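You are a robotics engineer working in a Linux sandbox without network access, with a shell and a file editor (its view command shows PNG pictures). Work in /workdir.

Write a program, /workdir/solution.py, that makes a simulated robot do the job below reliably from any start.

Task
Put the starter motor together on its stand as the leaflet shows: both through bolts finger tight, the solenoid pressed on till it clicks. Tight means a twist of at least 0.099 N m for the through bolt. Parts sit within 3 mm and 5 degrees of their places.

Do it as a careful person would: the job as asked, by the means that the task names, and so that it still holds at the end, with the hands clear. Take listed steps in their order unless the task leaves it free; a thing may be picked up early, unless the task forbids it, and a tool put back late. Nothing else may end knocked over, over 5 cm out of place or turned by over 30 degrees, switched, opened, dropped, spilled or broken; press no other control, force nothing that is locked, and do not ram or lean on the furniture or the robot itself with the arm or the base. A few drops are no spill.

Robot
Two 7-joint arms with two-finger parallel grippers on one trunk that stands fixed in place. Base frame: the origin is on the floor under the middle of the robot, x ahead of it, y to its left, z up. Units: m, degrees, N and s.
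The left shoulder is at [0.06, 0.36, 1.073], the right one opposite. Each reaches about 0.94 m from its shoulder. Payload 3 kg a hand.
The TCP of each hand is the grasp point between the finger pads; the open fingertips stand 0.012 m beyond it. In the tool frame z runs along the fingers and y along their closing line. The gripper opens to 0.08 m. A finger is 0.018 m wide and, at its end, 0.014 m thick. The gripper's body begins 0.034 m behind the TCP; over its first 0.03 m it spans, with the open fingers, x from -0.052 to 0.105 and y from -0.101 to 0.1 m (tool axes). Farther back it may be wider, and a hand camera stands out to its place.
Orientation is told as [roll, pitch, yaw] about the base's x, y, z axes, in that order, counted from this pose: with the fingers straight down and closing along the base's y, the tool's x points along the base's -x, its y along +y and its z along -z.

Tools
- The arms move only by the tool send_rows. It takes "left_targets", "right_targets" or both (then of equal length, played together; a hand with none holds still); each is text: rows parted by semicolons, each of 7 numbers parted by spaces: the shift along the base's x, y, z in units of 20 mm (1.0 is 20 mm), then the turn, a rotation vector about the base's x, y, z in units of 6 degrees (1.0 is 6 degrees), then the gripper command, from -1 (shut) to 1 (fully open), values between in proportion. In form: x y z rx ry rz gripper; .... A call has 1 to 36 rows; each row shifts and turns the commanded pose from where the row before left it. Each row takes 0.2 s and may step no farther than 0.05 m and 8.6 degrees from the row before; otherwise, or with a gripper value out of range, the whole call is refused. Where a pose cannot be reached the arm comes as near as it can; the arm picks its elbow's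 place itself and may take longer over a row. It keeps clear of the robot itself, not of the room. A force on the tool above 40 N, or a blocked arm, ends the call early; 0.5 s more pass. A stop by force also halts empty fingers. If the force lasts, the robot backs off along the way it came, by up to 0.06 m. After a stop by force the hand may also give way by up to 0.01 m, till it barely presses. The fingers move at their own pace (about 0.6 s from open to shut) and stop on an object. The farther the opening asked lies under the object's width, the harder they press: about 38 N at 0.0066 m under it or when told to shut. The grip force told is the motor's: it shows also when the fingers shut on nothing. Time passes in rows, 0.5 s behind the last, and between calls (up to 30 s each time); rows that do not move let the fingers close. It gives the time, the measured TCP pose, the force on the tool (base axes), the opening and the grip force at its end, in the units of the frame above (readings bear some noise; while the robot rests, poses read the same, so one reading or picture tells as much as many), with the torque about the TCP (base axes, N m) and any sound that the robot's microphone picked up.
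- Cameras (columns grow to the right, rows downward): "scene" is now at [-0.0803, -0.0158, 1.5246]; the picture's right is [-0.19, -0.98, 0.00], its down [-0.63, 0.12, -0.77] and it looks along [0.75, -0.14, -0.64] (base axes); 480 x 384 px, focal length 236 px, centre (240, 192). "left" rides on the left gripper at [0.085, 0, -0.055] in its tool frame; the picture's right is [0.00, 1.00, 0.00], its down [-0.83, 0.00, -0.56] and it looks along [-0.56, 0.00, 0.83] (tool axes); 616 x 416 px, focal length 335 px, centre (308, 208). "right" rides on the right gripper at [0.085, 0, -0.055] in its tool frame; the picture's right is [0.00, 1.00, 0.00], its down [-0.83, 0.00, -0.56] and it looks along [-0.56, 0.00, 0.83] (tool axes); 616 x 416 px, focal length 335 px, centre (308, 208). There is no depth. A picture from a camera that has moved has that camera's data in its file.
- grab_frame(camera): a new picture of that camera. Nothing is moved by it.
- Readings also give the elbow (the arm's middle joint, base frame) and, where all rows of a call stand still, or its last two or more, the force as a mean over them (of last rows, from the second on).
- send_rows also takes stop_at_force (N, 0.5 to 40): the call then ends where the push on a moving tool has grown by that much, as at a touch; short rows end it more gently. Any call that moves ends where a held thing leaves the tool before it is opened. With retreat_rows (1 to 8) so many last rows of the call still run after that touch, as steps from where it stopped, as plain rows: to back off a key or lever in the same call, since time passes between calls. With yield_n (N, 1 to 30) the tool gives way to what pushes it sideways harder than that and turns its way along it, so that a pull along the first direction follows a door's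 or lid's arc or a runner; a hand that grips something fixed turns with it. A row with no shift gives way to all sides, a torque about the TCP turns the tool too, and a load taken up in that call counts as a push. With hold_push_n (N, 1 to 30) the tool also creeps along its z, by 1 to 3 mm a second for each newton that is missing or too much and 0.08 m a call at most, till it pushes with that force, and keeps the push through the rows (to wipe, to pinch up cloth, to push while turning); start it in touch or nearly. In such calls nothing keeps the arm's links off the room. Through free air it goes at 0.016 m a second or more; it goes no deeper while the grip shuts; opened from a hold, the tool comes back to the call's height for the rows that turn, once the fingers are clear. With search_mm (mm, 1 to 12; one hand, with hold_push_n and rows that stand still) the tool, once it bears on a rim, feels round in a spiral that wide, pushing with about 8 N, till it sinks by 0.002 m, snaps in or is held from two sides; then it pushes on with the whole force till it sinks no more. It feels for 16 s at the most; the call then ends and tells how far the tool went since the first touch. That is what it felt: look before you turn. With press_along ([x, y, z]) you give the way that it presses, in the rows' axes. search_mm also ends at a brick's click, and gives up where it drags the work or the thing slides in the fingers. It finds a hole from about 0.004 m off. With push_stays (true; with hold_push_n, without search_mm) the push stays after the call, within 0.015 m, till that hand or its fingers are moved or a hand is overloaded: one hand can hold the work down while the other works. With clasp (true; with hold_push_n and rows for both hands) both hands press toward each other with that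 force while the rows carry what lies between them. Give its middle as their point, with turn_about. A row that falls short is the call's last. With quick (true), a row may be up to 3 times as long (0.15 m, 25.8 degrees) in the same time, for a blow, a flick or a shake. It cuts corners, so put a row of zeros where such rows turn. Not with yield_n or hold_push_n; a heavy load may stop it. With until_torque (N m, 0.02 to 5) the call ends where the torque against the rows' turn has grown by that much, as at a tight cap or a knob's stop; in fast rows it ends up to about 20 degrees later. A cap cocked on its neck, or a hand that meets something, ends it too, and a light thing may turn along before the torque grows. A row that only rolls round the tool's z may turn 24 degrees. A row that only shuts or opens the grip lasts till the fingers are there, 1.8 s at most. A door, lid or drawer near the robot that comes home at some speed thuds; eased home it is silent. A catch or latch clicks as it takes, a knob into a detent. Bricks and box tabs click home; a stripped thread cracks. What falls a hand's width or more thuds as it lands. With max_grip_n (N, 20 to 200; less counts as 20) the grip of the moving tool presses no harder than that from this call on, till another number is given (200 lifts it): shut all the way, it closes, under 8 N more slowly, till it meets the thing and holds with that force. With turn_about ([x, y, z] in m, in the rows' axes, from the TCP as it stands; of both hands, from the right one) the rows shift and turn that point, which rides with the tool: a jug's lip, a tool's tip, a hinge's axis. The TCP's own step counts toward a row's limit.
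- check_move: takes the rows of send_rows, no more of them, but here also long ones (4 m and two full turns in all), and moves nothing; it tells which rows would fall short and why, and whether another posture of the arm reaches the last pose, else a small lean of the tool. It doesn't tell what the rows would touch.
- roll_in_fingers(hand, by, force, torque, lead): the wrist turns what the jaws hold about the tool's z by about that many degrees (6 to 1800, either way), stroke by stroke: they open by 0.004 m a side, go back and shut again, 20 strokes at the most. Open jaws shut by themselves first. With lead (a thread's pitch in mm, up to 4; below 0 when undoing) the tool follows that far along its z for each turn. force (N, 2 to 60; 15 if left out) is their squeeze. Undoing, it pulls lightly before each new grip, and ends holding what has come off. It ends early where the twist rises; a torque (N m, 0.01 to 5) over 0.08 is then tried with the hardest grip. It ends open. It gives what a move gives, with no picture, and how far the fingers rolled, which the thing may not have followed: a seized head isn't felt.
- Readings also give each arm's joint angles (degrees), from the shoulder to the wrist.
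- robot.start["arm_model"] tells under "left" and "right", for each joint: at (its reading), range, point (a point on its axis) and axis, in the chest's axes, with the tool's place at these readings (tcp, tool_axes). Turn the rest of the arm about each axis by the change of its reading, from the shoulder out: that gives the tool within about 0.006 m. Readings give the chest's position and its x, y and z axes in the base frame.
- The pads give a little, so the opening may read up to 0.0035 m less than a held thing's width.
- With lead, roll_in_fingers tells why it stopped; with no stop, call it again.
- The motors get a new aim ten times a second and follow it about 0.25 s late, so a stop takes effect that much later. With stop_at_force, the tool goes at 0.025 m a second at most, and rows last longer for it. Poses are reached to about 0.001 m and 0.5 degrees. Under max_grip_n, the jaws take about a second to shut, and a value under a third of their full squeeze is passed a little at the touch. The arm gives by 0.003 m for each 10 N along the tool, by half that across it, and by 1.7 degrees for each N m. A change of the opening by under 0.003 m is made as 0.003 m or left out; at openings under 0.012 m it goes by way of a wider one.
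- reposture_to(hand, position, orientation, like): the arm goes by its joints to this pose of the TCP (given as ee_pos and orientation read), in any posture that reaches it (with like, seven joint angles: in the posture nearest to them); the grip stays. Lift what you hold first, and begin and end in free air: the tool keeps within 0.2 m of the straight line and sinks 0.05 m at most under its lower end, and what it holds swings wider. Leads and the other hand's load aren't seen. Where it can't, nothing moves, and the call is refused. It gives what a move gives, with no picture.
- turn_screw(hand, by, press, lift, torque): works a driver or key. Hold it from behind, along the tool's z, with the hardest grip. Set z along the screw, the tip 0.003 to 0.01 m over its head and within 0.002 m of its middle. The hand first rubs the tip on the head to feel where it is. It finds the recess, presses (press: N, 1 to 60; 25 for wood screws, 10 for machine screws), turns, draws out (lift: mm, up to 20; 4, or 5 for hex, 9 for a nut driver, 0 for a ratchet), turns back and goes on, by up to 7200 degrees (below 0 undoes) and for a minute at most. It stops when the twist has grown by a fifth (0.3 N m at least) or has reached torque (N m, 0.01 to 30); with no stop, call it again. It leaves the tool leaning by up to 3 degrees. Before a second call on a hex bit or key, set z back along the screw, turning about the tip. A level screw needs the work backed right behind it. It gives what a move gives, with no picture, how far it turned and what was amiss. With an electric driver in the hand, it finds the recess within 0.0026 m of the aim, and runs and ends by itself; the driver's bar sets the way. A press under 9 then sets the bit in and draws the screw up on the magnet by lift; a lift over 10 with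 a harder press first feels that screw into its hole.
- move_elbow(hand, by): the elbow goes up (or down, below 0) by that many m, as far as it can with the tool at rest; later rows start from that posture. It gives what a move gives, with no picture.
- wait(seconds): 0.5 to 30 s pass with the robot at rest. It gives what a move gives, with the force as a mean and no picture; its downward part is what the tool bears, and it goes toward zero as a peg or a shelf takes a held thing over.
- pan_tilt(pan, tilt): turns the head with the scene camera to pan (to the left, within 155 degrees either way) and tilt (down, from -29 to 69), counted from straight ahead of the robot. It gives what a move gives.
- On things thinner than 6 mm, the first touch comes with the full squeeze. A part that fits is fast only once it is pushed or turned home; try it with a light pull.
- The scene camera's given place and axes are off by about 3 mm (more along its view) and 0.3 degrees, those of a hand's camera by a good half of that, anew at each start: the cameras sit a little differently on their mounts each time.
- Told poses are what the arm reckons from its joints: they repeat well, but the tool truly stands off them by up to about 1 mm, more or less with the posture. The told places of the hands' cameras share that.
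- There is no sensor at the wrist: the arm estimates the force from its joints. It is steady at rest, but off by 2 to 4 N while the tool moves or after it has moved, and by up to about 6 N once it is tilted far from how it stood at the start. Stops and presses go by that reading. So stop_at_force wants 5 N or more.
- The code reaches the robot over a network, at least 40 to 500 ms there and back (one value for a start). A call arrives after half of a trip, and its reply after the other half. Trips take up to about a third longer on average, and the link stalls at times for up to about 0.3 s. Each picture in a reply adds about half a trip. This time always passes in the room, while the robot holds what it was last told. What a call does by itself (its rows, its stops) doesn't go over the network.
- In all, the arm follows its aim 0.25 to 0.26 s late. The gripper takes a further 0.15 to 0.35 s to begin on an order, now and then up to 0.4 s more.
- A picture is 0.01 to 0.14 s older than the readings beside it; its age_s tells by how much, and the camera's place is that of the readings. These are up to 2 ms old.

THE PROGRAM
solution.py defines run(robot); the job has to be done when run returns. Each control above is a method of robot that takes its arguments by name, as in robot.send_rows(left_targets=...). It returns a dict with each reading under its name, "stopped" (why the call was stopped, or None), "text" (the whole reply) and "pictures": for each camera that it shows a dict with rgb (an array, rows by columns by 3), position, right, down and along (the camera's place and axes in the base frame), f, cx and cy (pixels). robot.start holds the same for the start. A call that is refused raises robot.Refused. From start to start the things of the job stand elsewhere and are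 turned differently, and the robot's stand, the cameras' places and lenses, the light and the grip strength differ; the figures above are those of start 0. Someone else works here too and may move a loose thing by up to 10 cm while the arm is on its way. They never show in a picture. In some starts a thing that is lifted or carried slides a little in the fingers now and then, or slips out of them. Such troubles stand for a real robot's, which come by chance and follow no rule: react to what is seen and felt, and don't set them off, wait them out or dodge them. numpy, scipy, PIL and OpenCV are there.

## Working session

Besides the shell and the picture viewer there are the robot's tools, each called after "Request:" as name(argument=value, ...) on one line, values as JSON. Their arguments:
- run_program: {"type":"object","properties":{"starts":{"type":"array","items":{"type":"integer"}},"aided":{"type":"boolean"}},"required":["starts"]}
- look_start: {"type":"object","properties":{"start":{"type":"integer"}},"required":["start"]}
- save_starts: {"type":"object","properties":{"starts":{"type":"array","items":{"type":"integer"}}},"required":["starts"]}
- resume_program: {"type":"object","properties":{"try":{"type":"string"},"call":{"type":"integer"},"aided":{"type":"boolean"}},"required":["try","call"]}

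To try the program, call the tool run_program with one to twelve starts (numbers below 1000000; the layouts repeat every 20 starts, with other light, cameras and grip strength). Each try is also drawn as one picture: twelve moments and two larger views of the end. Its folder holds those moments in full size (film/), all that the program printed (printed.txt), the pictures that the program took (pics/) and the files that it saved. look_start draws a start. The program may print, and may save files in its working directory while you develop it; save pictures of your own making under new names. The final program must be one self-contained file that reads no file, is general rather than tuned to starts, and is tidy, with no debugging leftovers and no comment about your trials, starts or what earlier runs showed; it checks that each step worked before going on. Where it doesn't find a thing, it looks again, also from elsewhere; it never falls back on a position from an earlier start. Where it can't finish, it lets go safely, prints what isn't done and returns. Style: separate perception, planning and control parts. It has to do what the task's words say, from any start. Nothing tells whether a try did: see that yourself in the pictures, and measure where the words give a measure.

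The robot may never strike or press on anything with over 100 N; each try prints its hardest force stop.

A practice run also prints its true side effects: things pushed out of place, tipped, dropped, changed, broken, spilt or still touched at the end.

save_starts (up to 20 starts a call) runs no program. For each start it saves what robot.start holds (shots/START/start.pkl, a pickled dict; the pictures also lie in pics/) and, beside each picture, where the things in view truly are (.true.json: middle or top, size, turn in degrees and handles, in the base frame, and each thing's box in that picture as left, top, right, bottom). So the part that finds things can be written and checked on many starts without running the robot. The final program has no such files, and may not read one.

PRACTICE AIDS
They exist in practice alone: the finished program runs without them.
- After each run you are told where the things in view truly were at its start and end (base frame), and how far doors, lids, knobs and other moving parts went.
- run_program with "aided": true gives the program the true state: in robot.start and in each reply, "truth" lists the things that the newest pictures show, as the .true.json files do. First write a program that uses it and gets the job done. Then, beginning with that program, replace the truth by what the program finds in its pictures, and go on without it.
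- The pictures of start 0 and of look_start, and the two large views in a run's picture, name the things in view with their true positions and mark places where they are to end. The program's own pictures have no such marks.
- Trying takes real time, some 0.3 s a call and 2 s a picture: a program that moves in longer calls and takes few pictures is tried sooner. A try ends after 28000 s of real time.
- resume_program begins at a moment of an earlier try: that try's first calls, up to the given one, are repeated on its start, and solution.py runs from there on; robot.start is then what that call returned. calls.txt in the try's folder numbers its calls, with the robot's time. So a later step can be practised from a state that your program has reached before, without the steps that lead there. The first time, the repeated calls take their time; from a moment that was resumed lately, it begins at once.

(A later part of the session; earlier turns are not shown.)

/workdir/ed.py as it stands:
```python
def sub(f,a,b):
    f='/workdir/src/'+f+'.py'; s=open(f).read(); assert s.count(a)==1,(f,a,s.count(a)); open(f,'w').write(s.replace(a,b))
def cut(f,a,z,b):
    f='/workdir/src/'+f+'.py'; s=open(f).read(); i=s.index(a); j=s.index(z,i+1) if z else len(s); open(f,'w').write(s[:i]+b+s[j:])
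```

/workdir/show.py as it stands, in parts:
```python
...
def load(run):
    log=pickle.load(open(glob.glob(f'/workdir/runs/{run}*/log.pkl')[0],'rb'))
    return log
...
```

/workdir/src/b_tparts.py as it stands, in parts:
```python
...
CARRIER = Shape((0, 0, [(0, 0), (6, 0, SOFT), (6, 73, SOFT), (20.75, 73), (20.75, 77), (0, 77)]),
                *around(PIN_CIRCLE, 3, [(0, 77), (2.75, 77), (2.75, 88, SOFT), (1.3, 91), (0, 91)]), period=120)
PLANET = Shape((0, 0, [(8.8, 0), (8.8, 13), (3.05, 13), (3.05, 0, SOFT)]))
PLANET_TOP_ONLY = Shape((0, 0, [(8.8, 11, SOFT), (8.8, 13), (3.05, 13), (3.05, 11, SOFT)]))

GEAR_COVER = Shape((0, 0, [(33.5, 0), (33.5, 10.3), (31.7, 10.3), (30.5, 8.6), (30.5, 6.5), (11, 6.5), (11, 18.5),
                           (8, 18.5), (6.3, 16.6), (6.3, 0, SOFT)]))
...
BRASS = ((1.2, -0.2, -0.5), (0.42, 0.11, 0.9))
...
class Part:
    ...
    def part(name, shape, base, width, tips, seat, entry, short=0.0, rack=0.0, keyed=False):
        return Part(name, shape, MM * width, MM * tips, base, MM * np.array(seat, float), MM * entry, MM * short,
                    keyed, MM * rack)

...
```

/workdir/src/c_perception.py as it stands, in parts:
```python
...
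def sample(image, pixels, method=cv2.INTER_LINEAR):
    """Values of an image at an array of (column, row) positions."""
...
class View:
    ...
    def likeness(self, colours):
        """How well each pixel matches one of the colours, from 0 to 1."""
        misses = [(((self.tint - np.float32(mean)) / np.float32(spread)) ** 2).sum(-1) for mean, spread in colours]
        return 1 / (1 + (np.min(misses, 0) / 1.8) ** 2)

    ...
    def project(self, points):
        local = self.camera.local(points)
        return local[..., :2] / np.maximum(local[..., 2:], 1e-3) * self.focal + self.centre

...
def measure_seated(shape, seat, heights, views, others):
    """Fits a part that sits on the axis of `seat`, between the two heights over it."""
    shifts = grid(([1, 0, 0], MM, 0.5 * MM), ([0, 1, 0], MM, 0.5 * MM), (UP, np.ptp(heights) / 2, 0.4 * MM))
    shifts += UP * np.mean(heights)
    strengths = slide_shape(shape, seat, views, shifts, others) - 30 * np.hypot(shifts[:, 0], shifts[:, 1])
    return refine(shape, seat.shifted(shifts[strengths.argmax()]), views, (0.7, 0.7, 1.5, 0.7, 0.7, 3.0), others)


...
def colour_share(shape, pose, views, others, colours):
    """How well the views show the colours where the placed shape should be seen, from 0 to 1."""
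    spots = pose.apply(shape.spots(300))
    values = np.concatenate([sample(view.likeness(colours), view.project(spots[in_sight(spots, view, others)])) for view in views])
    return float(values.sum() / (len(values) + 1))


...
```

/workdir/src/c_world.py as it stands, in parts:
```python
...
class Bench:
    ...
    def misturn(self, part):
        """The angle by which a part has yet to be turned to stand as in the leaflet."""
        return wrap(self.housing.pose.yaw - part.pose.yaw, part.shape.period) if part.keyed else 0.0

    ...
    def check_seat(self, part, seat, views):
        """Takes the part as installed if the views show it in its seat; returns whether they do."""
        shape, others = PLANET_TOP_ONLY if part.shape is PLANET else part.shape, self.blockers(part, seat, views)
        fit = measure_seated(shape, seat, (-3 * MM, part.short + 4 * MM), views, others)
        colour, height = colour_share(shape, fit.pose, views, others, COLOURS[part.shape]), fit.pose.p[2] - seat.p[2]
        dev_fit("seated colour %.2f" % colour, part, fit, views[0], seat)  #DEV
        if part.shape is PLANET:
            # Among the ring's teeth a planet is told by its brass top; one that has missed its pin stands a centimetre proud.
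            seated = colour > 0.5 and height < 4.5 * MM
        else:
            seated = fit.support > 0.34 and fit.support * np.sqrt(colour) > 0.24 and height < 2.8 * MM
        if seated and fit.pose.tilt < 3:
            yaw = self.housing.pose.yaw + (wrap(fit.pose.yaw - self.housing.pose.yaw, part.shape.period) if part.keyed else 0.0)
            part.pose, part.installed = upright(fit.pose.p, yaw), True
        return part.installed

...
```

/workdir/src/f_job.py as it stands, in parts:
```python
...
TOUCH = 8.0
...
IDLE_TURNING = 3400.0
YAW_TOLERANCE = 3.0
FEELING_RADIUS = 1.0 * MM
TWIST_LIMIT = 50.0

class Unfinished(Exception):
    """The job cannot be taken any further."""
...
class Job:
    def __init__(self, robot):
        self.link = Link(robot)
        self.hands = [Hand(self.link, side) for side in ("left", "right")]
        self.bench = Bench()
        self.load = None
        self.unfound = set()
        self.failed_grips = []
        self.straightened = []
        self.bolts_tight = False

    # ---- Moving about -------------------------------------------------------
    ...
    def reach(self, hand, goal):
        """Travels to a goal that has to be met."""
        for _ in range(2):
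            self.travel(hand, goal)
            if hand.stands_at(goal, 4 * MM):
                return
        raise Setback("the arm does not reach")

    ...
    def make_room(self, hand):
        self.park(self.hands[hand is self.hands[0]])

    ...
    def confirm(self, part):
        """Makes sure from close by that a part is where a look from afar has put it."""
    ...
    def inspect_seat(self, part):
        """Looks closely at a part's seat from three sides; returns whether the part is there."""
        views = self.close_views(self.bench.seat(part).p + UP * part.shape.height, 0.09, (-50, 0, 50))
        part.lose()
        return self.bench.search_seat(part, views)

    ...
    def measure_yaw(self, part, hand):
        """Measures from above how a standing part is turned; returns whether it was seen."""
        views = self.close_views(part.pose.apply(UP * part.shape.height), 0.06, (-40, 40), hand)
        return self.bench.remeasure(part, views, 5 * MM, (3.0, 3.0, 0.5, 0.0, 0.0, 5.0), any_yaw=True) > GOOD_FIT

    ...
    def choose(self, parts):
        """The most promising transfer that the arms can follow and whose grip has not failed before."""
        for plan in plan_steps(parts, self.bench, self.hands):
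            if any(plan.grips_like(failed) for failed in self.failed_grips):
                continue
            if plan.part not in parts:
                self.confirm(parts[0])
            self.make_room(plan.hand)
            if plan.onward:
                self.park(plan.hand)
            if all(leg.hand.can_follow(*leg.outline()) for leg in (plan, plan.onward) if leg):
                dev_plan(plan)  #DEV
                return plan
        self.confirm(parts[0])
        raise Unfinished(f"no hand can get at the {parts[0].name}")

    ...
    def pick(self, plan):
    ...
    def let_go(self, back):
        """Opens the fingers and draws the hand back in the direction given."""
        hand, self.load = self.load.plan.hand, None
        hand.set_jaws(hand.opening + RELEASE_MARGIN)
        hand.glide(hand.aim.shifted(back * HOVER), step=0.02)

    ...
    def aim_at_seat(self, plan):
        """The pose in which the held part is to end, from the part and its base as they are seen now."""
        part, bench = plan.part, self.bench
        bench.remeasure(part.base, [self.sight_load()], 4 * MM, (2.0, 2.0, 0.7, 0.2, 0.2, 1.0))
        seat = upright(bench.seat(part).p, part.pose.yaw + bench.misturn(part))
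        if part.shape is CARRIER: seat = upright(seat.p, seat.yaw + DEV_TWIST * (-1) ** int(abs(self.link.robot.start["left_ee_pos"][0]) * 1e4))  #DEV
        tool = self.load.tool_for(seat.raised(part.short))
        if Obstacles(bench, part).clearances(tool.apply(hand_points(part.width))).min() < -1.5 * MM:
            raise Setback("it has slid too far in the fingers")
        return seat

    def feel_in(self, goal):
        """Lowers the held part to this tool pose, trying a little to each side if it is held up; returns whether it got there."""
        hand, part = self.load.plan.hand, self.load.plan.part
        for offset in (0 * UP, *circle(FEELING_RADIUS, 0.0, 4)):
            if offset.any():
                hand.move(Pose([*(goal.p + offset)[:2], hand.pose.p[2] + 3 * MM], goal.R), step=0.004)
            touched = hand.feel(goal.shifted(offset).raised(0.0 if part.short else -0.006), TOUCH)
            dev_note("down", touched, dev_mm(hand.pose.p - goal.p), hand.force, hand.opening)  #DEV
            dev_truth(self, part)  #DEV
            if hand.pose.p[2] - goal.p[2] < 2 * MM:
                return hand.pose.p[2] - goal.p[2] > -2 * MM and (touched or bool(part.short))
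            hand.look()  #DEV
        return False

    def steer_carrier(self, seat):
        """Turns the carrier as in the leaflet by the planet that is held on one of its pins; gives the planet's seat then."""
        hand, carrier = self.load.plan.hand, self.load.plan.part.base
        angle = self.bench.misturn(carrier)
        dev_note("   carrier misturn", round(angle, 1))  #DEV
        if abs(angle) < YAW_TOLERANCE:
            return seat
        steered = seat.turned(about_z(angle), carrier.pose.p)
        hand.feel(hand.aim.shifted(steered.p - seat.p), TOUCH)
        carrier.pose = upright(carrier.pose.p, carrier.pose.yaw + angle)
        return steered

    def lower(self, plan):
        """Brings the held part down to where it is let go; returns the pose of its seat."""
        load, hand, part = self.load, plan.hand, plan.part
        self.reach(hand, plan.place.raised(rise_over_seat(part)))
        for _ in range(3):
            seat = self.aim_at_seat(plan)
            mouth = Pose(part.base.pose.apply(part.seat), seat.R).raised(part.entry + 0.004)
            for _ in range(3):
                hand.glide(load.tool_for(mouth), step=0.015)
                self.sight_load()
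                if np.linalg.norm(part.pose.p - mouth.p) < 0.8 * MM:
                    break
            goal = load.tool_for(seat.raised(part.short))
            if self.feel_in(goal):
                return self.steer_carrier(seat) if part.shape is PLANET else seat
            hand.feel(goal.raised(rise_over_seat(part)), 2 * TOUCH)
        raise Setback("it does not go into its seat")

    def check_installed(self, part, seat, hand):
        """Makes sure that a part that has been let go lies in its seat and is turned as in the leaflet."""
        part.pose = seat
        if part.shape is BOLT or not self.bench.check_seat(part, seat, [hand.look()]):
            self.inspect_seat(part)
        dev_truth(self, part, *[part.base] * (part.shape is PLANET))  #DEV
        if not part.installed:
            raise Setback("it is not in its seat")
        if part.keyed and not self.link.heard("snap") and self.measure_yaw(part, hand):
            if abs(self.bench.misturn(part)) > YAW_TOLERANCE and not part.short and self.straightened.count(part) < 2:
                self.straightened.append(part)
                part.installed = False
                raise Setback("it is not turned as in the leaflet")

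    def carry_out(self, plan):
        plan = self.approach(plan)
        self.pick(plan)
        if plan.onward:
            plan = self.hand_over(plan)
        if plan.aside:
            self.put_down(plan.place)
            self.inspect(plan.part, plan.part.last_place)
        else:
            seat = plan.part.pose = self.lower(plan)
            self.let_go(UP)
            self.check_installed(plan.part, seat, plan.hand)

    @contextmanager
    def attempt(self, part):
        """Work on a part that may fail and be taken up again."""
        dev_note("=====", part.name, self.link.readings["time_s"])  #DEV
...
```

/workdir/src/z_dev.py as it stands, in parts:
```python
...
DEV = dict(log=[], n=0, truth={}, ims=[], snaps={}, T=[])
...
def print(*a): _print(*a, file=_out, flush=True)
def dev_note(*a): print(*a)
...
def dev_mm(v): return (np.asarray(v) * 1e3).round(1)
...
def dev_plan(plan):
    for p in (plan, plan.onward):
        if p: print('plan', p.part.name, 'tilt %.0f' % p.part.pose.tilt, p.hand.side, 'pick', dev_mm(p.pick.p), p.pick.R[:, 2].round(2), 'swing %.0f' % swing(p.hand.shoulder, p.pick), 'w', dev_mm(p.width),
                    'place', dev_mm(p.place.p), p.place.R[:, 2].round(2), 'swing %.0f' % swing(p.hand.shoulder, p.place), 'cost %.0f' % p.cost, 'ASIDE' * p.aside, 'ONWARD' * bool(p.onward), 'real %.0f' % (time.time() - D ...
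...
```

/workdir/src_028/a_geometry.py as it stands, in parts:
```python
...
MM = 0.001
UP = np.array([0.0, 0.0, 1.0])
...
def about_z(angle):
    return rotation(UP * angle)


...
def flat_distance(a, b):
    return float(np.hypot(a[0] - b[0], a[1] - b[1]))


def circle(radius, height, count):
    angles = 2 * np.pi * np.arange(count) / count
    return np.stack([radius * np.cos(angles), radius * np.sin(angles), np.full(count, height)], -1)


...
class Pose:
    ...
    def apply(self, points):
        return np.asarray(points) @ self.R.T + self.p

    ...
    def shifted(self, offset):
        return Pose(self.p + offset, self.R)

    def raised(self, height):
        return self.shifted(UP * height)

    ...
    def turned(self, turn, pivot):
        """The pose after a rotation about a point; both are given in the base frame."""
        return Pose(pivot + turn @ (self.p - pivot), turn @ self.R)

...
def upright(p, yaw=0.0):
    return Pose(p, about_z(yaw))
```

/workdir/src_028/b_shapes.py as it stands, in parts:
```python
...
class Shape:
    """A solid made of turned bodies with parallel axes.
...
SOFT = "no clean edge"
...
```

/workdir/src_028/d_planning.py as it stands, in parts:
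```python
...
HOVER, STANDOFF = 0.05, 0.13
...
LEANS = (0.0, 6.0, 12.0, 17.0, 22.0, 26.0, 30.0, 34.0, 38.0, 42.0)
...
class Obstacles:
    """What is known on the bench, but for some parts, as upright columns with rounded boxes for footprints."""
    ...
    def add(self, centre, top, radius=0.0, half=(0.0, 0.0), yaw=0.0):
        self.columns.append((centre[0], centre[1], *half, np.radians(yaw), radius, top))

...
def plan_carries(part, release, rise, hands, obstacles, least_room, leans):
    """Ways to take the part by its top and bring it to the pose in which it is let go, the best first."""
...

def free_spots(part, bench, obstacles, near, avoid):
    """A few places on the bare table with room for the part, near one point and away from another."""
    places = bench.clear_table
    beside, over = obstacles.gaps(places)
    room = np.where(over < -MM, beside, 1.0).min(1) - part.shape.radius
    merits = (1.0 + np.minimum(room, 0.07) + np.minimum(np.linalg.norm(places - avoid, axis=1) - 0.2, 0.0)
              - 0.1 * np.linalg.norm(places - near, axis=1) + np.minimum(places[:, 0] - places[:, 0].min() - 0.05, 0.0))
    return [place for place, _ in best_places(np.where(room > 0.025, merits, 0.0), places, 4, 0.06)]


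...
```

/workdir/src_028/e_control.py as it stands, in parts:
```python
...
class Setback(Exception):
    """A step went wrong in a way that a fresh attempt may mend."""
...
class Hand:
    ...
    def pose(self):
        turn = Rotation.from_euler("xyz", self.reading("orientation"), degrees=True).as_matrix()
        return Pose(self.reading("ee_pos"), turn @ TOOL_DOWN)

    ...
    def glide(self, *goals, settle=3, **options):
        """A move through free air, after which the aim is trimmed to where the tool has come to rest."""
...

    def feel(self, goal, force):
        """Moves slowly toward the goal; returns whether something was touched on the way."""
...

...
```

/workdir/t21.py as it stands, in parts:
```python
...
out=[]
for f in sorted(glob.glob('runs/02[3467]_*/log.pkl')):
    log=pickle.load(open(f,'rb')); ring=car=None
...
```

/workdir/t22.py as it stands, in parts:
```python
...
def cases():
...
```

View /workdir/v/a.png

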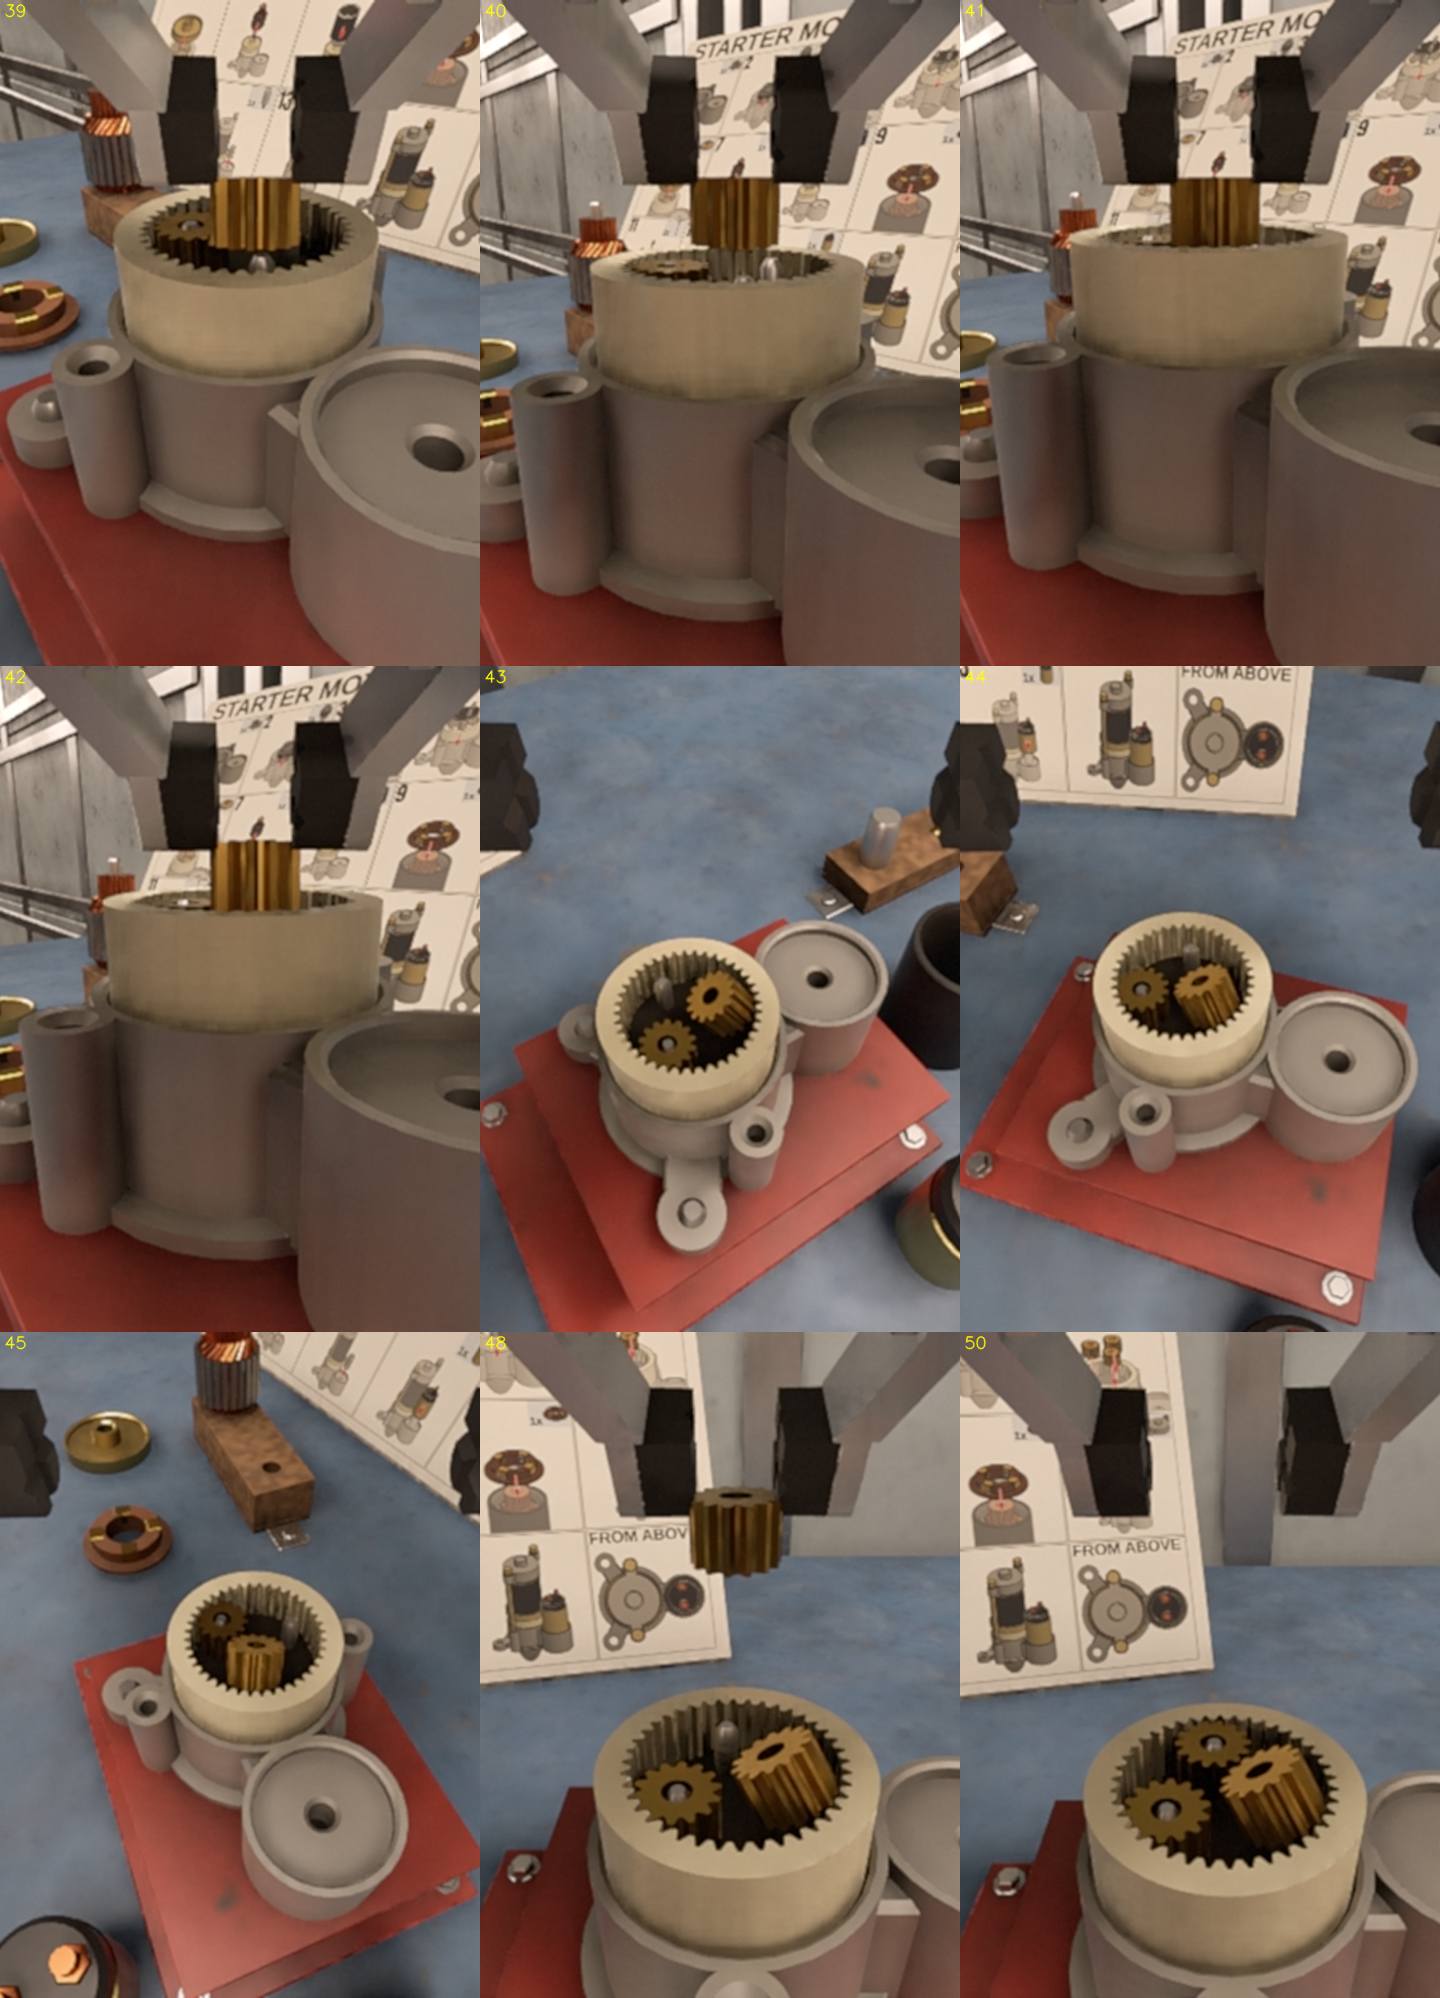

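```bash
cd /workdir && sed -i "s/runs\/02\[3467\]_/runs\/02[34679]_/" t21.py && python3 t21.py | head -1 && cat > t24.py <<'E'
exec(open('t22.py').read().split("if __name__")[0])
TOP=Shape((0,0,[(8.8,11,SOFT),(8.8,13),(3.05,13),(3.05,11,SOFT)]))
import collections
N=collections.defaultdict(list)
def brass(vs,pose,pts): return float(np.mean([sample(v.likeness([BRASS]),v.project(pose.apply(pts))).mean() for v in vs]))
for tag,vs,seat,oth,there in cases():
    for up in ((0,7,9,12) if there else (0,)):
        s=seat.raised(-up*MM); o=[(a,b.raised(-up*MM)) for a,b in oth]
        f=measure_seated(TOP,s,(-3*MM,13*MM),vs,o); c=colour_share(TOP,f.pose,vs,o,[BRASS]); h=(f.pose.p[2]-s.p[2])*1e3
        pin=brass(vs,f.pose,circle(.001,.013,6))
        N[there,up,len(vs)].append((c,h,pin,c-pin))
        if up==0 and ((there and (c-pin<.3 or h>2.8)) or (not there and c>.45)): print(tag,there,len(vs),np.round([f.support,c,h,pin],2))
for k in sorted(N):
    A=np.array(N[k]); print(k,len(A),'accepted',((A[:,0]>.5)&(A[:,1]<4.5)&(A[:,3]>.25)).sum(), 'pin pct',np.percentile(A[:,2],[0,50,90,98,100]).round(2))
E
time python3 t24.py
```

```text
139
023_start12/42.0 True 1 [0.38 0.72 3.53 0.23]
026_start113/41.1 False 1 [ 0.32  0.46 10.07  0.59]
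029_start14/35.0 True 1 [0.32 0.71 2.08 0.53]
029_start16/43.2 False 3 [0.39 0.63 3.83 0.64]
029_start16/50.2 False 1 [ 0.32  0.48 -2.47  0.64]
029_start66/38.0 True 1 [0.31 0.73 4.06 0.51]
80/463_left/-3.0 True 1 [0.71 0.72 2.89 0.06]
80/463_left/-3.1 True 1 [ 0.36  0.54 -2.25  0.82]
80/467_right/-3.1 True 3 [0.34 0.66 4.03 0.35]
80/467_right/-7.1 True 3 [0.4  0.67 2.9  0.24]
(False, 0, 1) 57 accepted 0 pin pct [0.08 0.11 0.47 0.59 0.64]
(False, 0, 3) 23 accepted 0 pin pct [0.1  0.14 0.14 0.43 0.64]
(True, 0, 1) 130 accepted 127 pin pct [0.06 0.08 0.13 0.47 0.82]
(True, 0, 3) 18 accepted 18 pin pct [0.08 0.12 0.24 0.31 0.35]
(True, 7, 1) 130 accepted 2 pin pct [0.06 0.08 0.11 0.2  0.83]
(True, 7, 3) 18 accepted 0 pin pct [0.08 0.12 0.21 0.25 0.26]
(True, 9, 1) 130 accepted 0 pin pct [0.06 0.08 0.12 0.18 0.83]
(True, 9, 3) 18 accepted 0 pin pct [0.08 0.12 0.22 0.26 0.26]
(True, 12, 1) 130 accepted 0 pin pct [0.06 0.09 0.12 0.17 0.84]
(True, 12, 3) 18 accepted 0 pin pct [0.08 0.12 0.19 0.58 0.76]
real	0m22.633s
user	0m22.587s
sys	0m0.236s
```

```bash
cd /workdir && python3 - <<'E'
from ed import *
sub('b_tparts', '''(3.05, 13), (3.05, 11, SOFT)]))
''', '''(3.05, 13), (3.05, 11, SOFT)]))
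PIN_POINT_ONLY = Shape((0, 0, [(0, 12.9), (2.5, 12.9), (2.5, 13), (0, 13)]))
''')
sub('c_world', '''            # Among the ring's teeth a planet is told by its brass top; one that has missed its pin stands a centimetre proud.
            seated = colour > 0.5 and height < 4.5 * MM
''', '''            # Among the ring's teeth a planet is best told by its brass top with the grey pin showing in the middle.
            middle = colour_share(PIN_POINT_ONLY, fit.pose, views, (), [BRASS])
            seated = colour > max(0.5, middle + 0.25) and height < 4.5 * MM
''')
sub('f_job', '''                return hand.pose.p[2] - goal.p[2] > -2 * MM and (touched or bool(part.short))
''', '''                return hand.pose.p[2] - goal.p[2] > -2 * MM
''')
sub('f_job', '''            touched = hand.feel(goal.shifted(offset).raised(0.0 if part.short else -0.006), TOUCH)
            dev_note("down", touched, dev_mm(hand.pose.p - goal.p), hand.force, hand.opening)  #DEV
''', '''            hand.feel(goal.shifted(offset).raised(0.0 if part.short else -0.006), TOUCH)
            dev_note("down", bool(self.link.readings["stopped"]), dev_mm(hand.pose.p - goal.p), hand.force, hand.opening)  #DEV
''')
cut('f_job','    def steer_carrier(self, seat):','    def lower(self, plan):','''    def steer_carrier(self, seat):
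        """Turns the carrier as in the leaflet by the planet that is held on one of its pins; gives the planet's seat then."""
        hand, carrier = self.load.plan.hand, self.load.plan.part.base
        angle = self.bench.misturn(carrier)
        dev_note("   carrier misturn", round(angle, 1))  #DEV
        if abs(angle) < YAW_TOLERANCE:
            return seat
        pushed = seat.turned(about_z(angle + np.sign(angle) * PIN_PLAY), carrier.pose.p)
        hand.feel(hand.aim.shifted(pushed.p - seat.p), TOUCH)
        carrier.pose = upright(carrier.pose.p, carrier.pose.yaw + angle)
        return seat.turned(about_z(angle), carrier.pose.p)

''')
sub('f_job', '''                return self.steer_carrier(seat) if part.shape is PLANET else seat
''', '''                return seat
''')
sub('f_job', '''            seat = plan.part.pose = self.lower(plan)
            self.let_go(UP)
            self.check_installed(plan.part, seat, plan.hand)
''', '''            seat = plan.part.pose = self.lower(plan)
            if plan.part.shape is PLANET and self.carrier_needs_steering(plan.part.base):
                seat = self.steer_carrier(seat)
            else:
                self.let_go(UP)
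            self.check_installed(plan.part, seat, plan.hand)
''')
cut('f_job','    def steer_carrier(self, seat):','    def lower(self, plan):','')
sub('f_job','''            seat = plan.part.pose = self.lower(plan)
            if plan.part.shape is PLANET and self.carrier_needs_steering(plan.part.base):
                seat = self.steer_carrier(seat)
            else:
                self.let_go(UP)
            self.check_installed(plan.part, seat, plan.hand)
''','''            seat = plan.part.pose = self.lower(plan)
            if self.needs_steering(plan.part.base):
                seat = self.steer_carrier(plan)
            else:
                self.let_go(UP)
            self.check_installed(plan.part, seat, plan.hand)
''')
sub('f_job','''    def check_installed(self, part, seat, hand):''','''    def needs_steering(self, base):
        """Whether a part is a carrier that is still bare and has turned as it dropped into the ring."""
        bare = not any(part.installed for part in self.bench.parts if part.base is base)
        return base.shape is CARRIER and bare and abs(self.bench.misturn(base)) > YAW_TOLERANCE

    def steer_carrier(self, plan):
        """Turns the carrier as in the leaflet by the planet that is held on a pin, and lets go; gives the planet's seat."""
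        planet, carrier, hand = plan.part, plan.part.base, plan.hand
        angle = self.bench.misturn(carrier)
        dev_note("   carrier misturn", round(angle, 1))  #DEV
        pushed = planet.pose.turned(about_z(angle + np.sign(angle) * PIN_PLAY), carrier.pose.p)
        hand.feel(hand.aim.shifted(pushed.p - planet.pose.p), TOUCH)
        self.let_go(UP)
        carrier.pose = upright(carrier.pose.p, carrier.pose.yaw + angle)
        planet.pose = self.bench.seat(planet)
        self.measure_yaw(carrier, hand)
        return self.bench.seat(planet)

    def nudge(self, part):
        """Presses lightly, and only once, on a part that is caught over its seat."""
        if part in self.nudged or flat_distance(part.middle, self.bench.seat(part).p) > part.shape.radius:
            return
        self.nudged.add(part)
        for plan in plan_nudges(part, self.bench, self.hands)[:1]:
            dev_plan(plan)  #DEV
            self.make_room(plan.hand)
            plan.hand.jaws = 0.0
            self.reach(plan.hand, plan.pick.raised(part.entry + 0.02))
            plan.hand.feel(plan.pick, TOUCH)
            dev_note("nudged", dev_mm(plan.hand.pose.p - plan.pick.p), plan.hand.force)  #DEV
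            plan.hand.glide(plan.hand.aim.raised(HOVER), step=0.02)
            self.inspect_seat(part)
            raise Setback("it was caught over its seat and has been pressed on")

    def check_installed(self, part, seat, hand):''')
sub('f_job','''        self.confirm(parts[0])
        raise Unfinished(f"no hand can get at the {parts[0].name}")''','''        self.confirm(parts[0])
        self.nudge(parts[0])
        raise Unfinished(f"no hand can get at the {parts[0].name}")''')
sub('f_job','''        self.straightened = []
''','''        self.straightened = []
        self.nudged = set()
''')
sub('f_job','''YAW_TOLERANCE = 3.0
''','''YAW_TOLERANCE = 3.0
PIN_PLAY = 4.0
''')
sub('d_planning','''def free_spots(''','''def plan_nudges(part, bench, hands):
    """Ways to set the shut fingertips just over the top of a part as it would stand in its seat."""
    seated = replace(part, pose=bench.seat(part), tips=part.shape.height + 3 * MM, width=0.0)
    return plan_carries(seated, seated.pose, HOVER, hands, Obstacles(bench, part), 0.0, LEANS)


def free_spots(''')
E
cat resume.py; grep SNAP runs/029_start16/out.txt; grep -v "^glide\|check \|px \|slid?" runs/029_start16/out.txt | sed -n 125,135p | cut -c1-150
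```

```text
import sys,pickle,base64,glob
run,call=sys.argv[1],int(sys.argv[2])
S=pickle.load(open(glob.glob(f'runs/{run}*/snaps.pkl')[0],'rb'))[call]
m=pickle.load(open('shots/0/start.pkl','rb'))['arm_model']
open('solution.py','a').write('\nDEV_RESUME=%r\n'%base64.b64encode(pickle.dumps((S,call,m))))
SNAP at call 12 real 47
SNAP at call 46 real 148
SNAP at call 65 real 182
SNAP at call 93 real 234
SNAP at call 167 real 344
SNAP at call 200 real 410
SNAP at call 223 real 458
  fit 58 held gear cover moved [-0. -0.  0.] [-0.  0.  0.] sup 0.64/713 at [ 771.5 -119.2  857.4] yaw -15.1
  fit 59 held gear cover moved [-0. -0.  0.] [-0. -0. -0.] sup 0.64/713 at [ 771.6 -119.7  856.9] yaw -15.1
down True [ 0.4 -0.5 -0.3] [-2.1 -0.9  2.2] 0.0211
  TRUTH gear cover [0.771, -0.12, 0.856] [0.847, 0.866] yaw -88.0 tilt 0
  fit 60 seated colour 0.77 gear cover moved [ 0.7 -0.2 -0.4] [-0.  -0.3  0. ] sup 0.77/987 at [ 772.  -119.4  847.1] yaw -15.1
  TRUTH gear cover [0.771, -0.12, 0.856] [0.847, 0.866] yaw -88.0 tilt 0
SNAP at call 200 real 410
===== armature 340.4
plan armature tilt 0 left pick [861.6 140.7 839.1] [ 0.42 -0.11 -0.9 ] swing 0 w 25.4 place [ 772.  -119.4  931.7] [ 0.35 -0.27 -0.9 ] swing -4 cost 2
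  fit 62 hover armature moved [-1.1 -0.4  0.8] [0.3 0.1 0. ] sup 0.65/379 at [860.4 140.5 745.7] yaw 0.0
grip [ 0.2  0.3 -0.1] 25.4 0.0255 32.6 [-1.2 -2.   2.9]
```

```bash
cd /workdir && ls && cat build.sh && wc -l src/* && diff -r src_028 src | head -400
```

```text
body.py
both.sh
brief.sh
build.sh
cases.py
data.py
dev.py
dropdata.py
ed.py
endcheck.py
fingcal.py
fitparts.py
handview.py
lib0.py
mont.py
out.txt
pics
prof.py
resume.py
rimfit.py
runs
s13.py
shots
show.py
solution.py
solution_025.py
solution_028.py
src
src_025
src_028
src_ctx3
src_ctx4
start0
story.sh
summ.sh
t1.py
t10.py
t11.py
t12.py
t13.py
t14.py
t15.py
t16.py
t17.py
t18.py
t19.py
t2.py
t20.py
t21.py
t22.py
t23.py
t24.py
t2b.py
t3.py
t4.py
t5.py
t6.py
t7.py
t8.py
t9.py
v
#!/bin/bash
cd /workdir
if [ "$1" = final ]; then cat src/[a-y]_*.py | grep -v '#DEV' | sed 's/#FINAL //' > solution.py; else cat src/[a-z]_*.py > solution.py; fi
python3 -c "import ast;ast.parse(open('solution.py').read())"
   111 src/a_geometry.py
   143 src/b_shapes.py
   148 src/b_tparts.py
   574 src/c_perception.py
   183 src/c_world.py
   498 src/d_planning.py
   171 src/e_control.py
   555 src/f_job.py
   108 src/z_dev.py
  2491 total
diff -r src_028/b_tparts.py src/b_tparts.py
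22a23,24
> PLANET_TOP_ONLY = Shape((0, 0, [(8.8, 11, SOFT), (8.8, 13), (3.05, 13), (3.05, 11, SOFT)]))
> PIN_POINT_ONLY = Shape((0, 0, [(0, 12.9), (2.5, 12.9), (2.5, 13), (0, 13)]))
diff -r src_028/c_perception.py src/c_perception.py
90,97d89
<     def rays(self, pixels):
<         plane = (np.asarray(pixels, float) - self.centre) / self.focal
<         return unit(np.concatenate([plane, np.ones_like(plane[..., :1])], -1) @ self.camera.R.T)
< 
<     def at_height(self, pixels, z):
<         rays = self.rays(pixels)
<         return self.camera.p + rays * (z - self.camera.p[2]) / np.minimum(rays[..., 2:], -1e-3)
< 
diff -r src_028/c_world.py src/c_world.py
37a38,41
>     def misturn(self, part):
>         """The angle by which a part has yet to be turned to stand as in the leaflet."""
>         return wrap(self.housing.pose.yaw - part.pose.yaw, part.shape.period) if part.keyed else 0.0
> 
123c127
<         """Updates the pose of a part that should be about where it was; returns whether the views show it."""
---
>         """Updates the pose of a part that should be about where it was, if the views show it well; gives the fit's support."""
128c132
<         return fit.support > GOOD_FIT
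---
>         return fit.support
132,134c136,138
<         others = self.blockers(part, seat, views)
<         fit = measure_seated(part.shape, seat, (-3 * MM, part.short + 4 * MM), views, others)
<         colour = colour_share(part.shape, fit.pose, views, others, COLOURS[part.shape])
---
>         shape, others = PLANET_TOP_ONLY if part.shape is PLANET else part.shape, self.blockers(part, seat, views)
>         fit = measure_seated(shape, seat, (-3 * MM, part.short + 4 * MM), views, others)
>         colour, height = colour_share(shape, fit.pose, views, others, COLOURS[part.shape]), fit.pose.p[2] - seat.p[2]
136,137c140,146
<         seen = fit.support > 0.34 and fit.support * np.sqrt(colour) > 0.24
<         if seen and fit.pose.p[2] - seat.p[2] < 2.8 * MM and fit.pose.tilt < 3:
---
>         if part.shape is PLANET:
>             # Among the ring's teeth a planet is best told by its brass top with the grey pin showing in the middle.
>             middle = colour_share(PIN_POINT_ONLY, fit.pose, views, (), [BRASS])
>             seated = colour > max(0.5, middle + 0.25) and height < 4.5 * MM
>         else:
>             seated = fit.support > 0.34 and fit.support * np.sqrt(colour) > 0.24 and height < 2.8 * MM
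>         if seated and fit.pose.tilt < 3:
diff -r src_028/d_planning.py src/d_planning.py
269a270,275
> def plan_nudges(part, bench, hands):
>     """Ways to set the shut fingertips just over the top of a part as it would stand in its seat."""
>     seated = replace(part, pose=bench.seat(part), tips=part.shape.height + 3 * MM, width=0.0)
>     return plan_carries(seated, seated.pose, HOVER, hands, Obstacles(bench, part), 0.0, LEANS)
> 
> 
diff -r src_028/f_job.py src/f_job.py
11a12
> PIN_PLAY = 4.0
39a41
>         self.nudged = set()
161c163
<         return self.bench.remeasure(part, views, 5 * MM, (3.0, 3.0, 0.5, 0.0, 0.0, 5.0), any_yaw=True)
---
>         return self.bench.remeasure(part, views, 5 * MM, (3.0, 3.0, 0.5, 0.0, 0.0, 5.0), any_yaw=True) > GOOD_FIT
178a181
>         self.nudge(parts[0])
196c199,200
<         if not bench.remeasure(part, views, 8 * MM, (3.0, 3.0, 0.4, tilt, tilt, 0.0 if standing else 3.0)):
---
>         support = bench.remeasure(part, views, 8 * MM, (3.0, 3.0, 0.4, tilt, tilt, 0.0 if standing else 3.0))
>         if support <= (POOR_FIT if part.installed else GOOD_FIT):
322,323c326,327
<         seat = bench.seat(part)
<         seat = upright(seat.p, part.pose.yaw + (wrap(seat.yaw - part.pose.yaw, part.shape.period) if part.keyed else 0.0))
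---
>         seat = upright(bench.seat(part).p, part.pose.yaw + bench.misturn(part))
>         if part.shape is CARRIER: seat = upright(seat.p, seat.yaw + DEV_TWIST * (-1) ** int(abs(self.link.robot.start["left_ee_pos"][0]) * 1e4))  #DEV
335,336c339,340
<             touched = hand.feel(goal.shifted(offset).raised(0.0 if part.short else -0.006), TOUCH)
<             dev_note("down", touched, dev_mm(hand.pose.p - goal.p), hand.force, hand.opening)  #DEV
---
>             hand.feel(goal.shifted(offset).raised(0.0 if part.short else -0.006), TOUCH)
>             dev_note("down", bool(self.link.readings["stopped"]), dev_mm(hand.pose.p - goal.p), hand.force, hand.opening)  #DEV
339c343
<                 return hand.pose.p[2] - goal.p[2] > -2 * MM and (touched or bool(part.short))
---
>                 return hand.pose.p[2] - goal.p[2] > -2 * MM
360a365,398
>     def needs_steering(self, base):
>         """Whether a part is a carrier that is still bare and has turned as it dropped into the ring."""
>         bare = not any(part.installed for part in self.bench.parts if part.base is base)
>         return base.shape is CARRIER and bare and abs(self.bench.misturn(base)) > YAW_TOLERANCE
> 
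>     def steer_carrier(self, plan):
>         """Turns the carrier as in the leaflet by the planet that is held on a pin, and lets go; gives the planet's seat."""
>         planet, carrier, hand = plan.part, plan.part.base, plan.hand
>         angle = self.bench.misturn(carrier)
>         dev_note("   carrier misturn", round(angle, 1))  #DEV
>         pushed = planet.pose.turned(about_z(angle + np.sign(angle) * PIN_PLAY), carrier.pose.p)
>         hand.feel(hand.aim.shifted(pushed.p - planet.pose.p), TOUCH)
>         self.let_go(UP)
>         carrier.pose = upright(carrier.pose.p, carrier.pose.yaw + angle)
>         planet.pose = self.bench.seat(planet)
>         self.measure_yaw(carrier, hand)
>         return self.bench.seat(planet)
> 
>     def nudge(self, part):
>         """Presses lightly, and only once, on a part that is caught over its seat."""
>         if part in self.nudged or flat_distance(part.middle, self.bench.seat(part).p) > part.shape.radius:
>             return
>         self.nudged.add(part)
>         for plan in plan_nudges(part, self.bench, self.hands)[:1]:
>             dev_plan(plan)  #DEV
>             self.make_room(plan.hand)
>             plan.hand.jaws = 0.0
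>             self.reach(plan.hand, plan.pick.raised(part.entry + 0.02))
>             plan.hand.feel(plan.pick, TOUCH)
>             dev_note("nudged", dev_mm(plan.hand.pose.p - plan.pick.p), plan.hand.force)  #DEV
>             plan.hand.glide(plan.hand.aim.raised(HOVER), step=0.02)
>             self.inspect_seat(part)
>             raise Setback("it was caught over its seat and has been pressed on")
> 
366c404
<         dev_truth(self, part)  #DEV
---
>         dev_truth(self, part, *[part.base] * (part.shape is PLANET))  #DEV
369,371c407,408
<         can_be_turned = part.keyed and not part.short and not self.link.heard("snap") and self.straightened.count(part) < 2
<         if can_be_turned and self.measure_yaw(part, hand):
<             if abs(wrap(part.pose.yaw - self.bench.housing.pose.yaw, part.shape.period)) > YAW_TOLERANCE:
---
>         if part.keyed and not self.link.heard("snap") and self.measure_yaw(part, hand):
>             if abs(self.bench.misturn(part)) > YAW_TOLERANCE and not part.short and self.straightened.count(part) < 2:
386c423,426
<             self.let_go(UP)
---
>             if self.needs_steering(plan.part.base):
>                 seat = self.steer_carrier(plan)
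>             else:
>                 self.let_go(UP)
481a522
>             if shape is DEV_UNTIL: return  #DEV
diff -r src_028/z_dev.py src/z_dev.py
96a97,98
> DEV_TWIST = 0
> DEV_UNTIL = None
```

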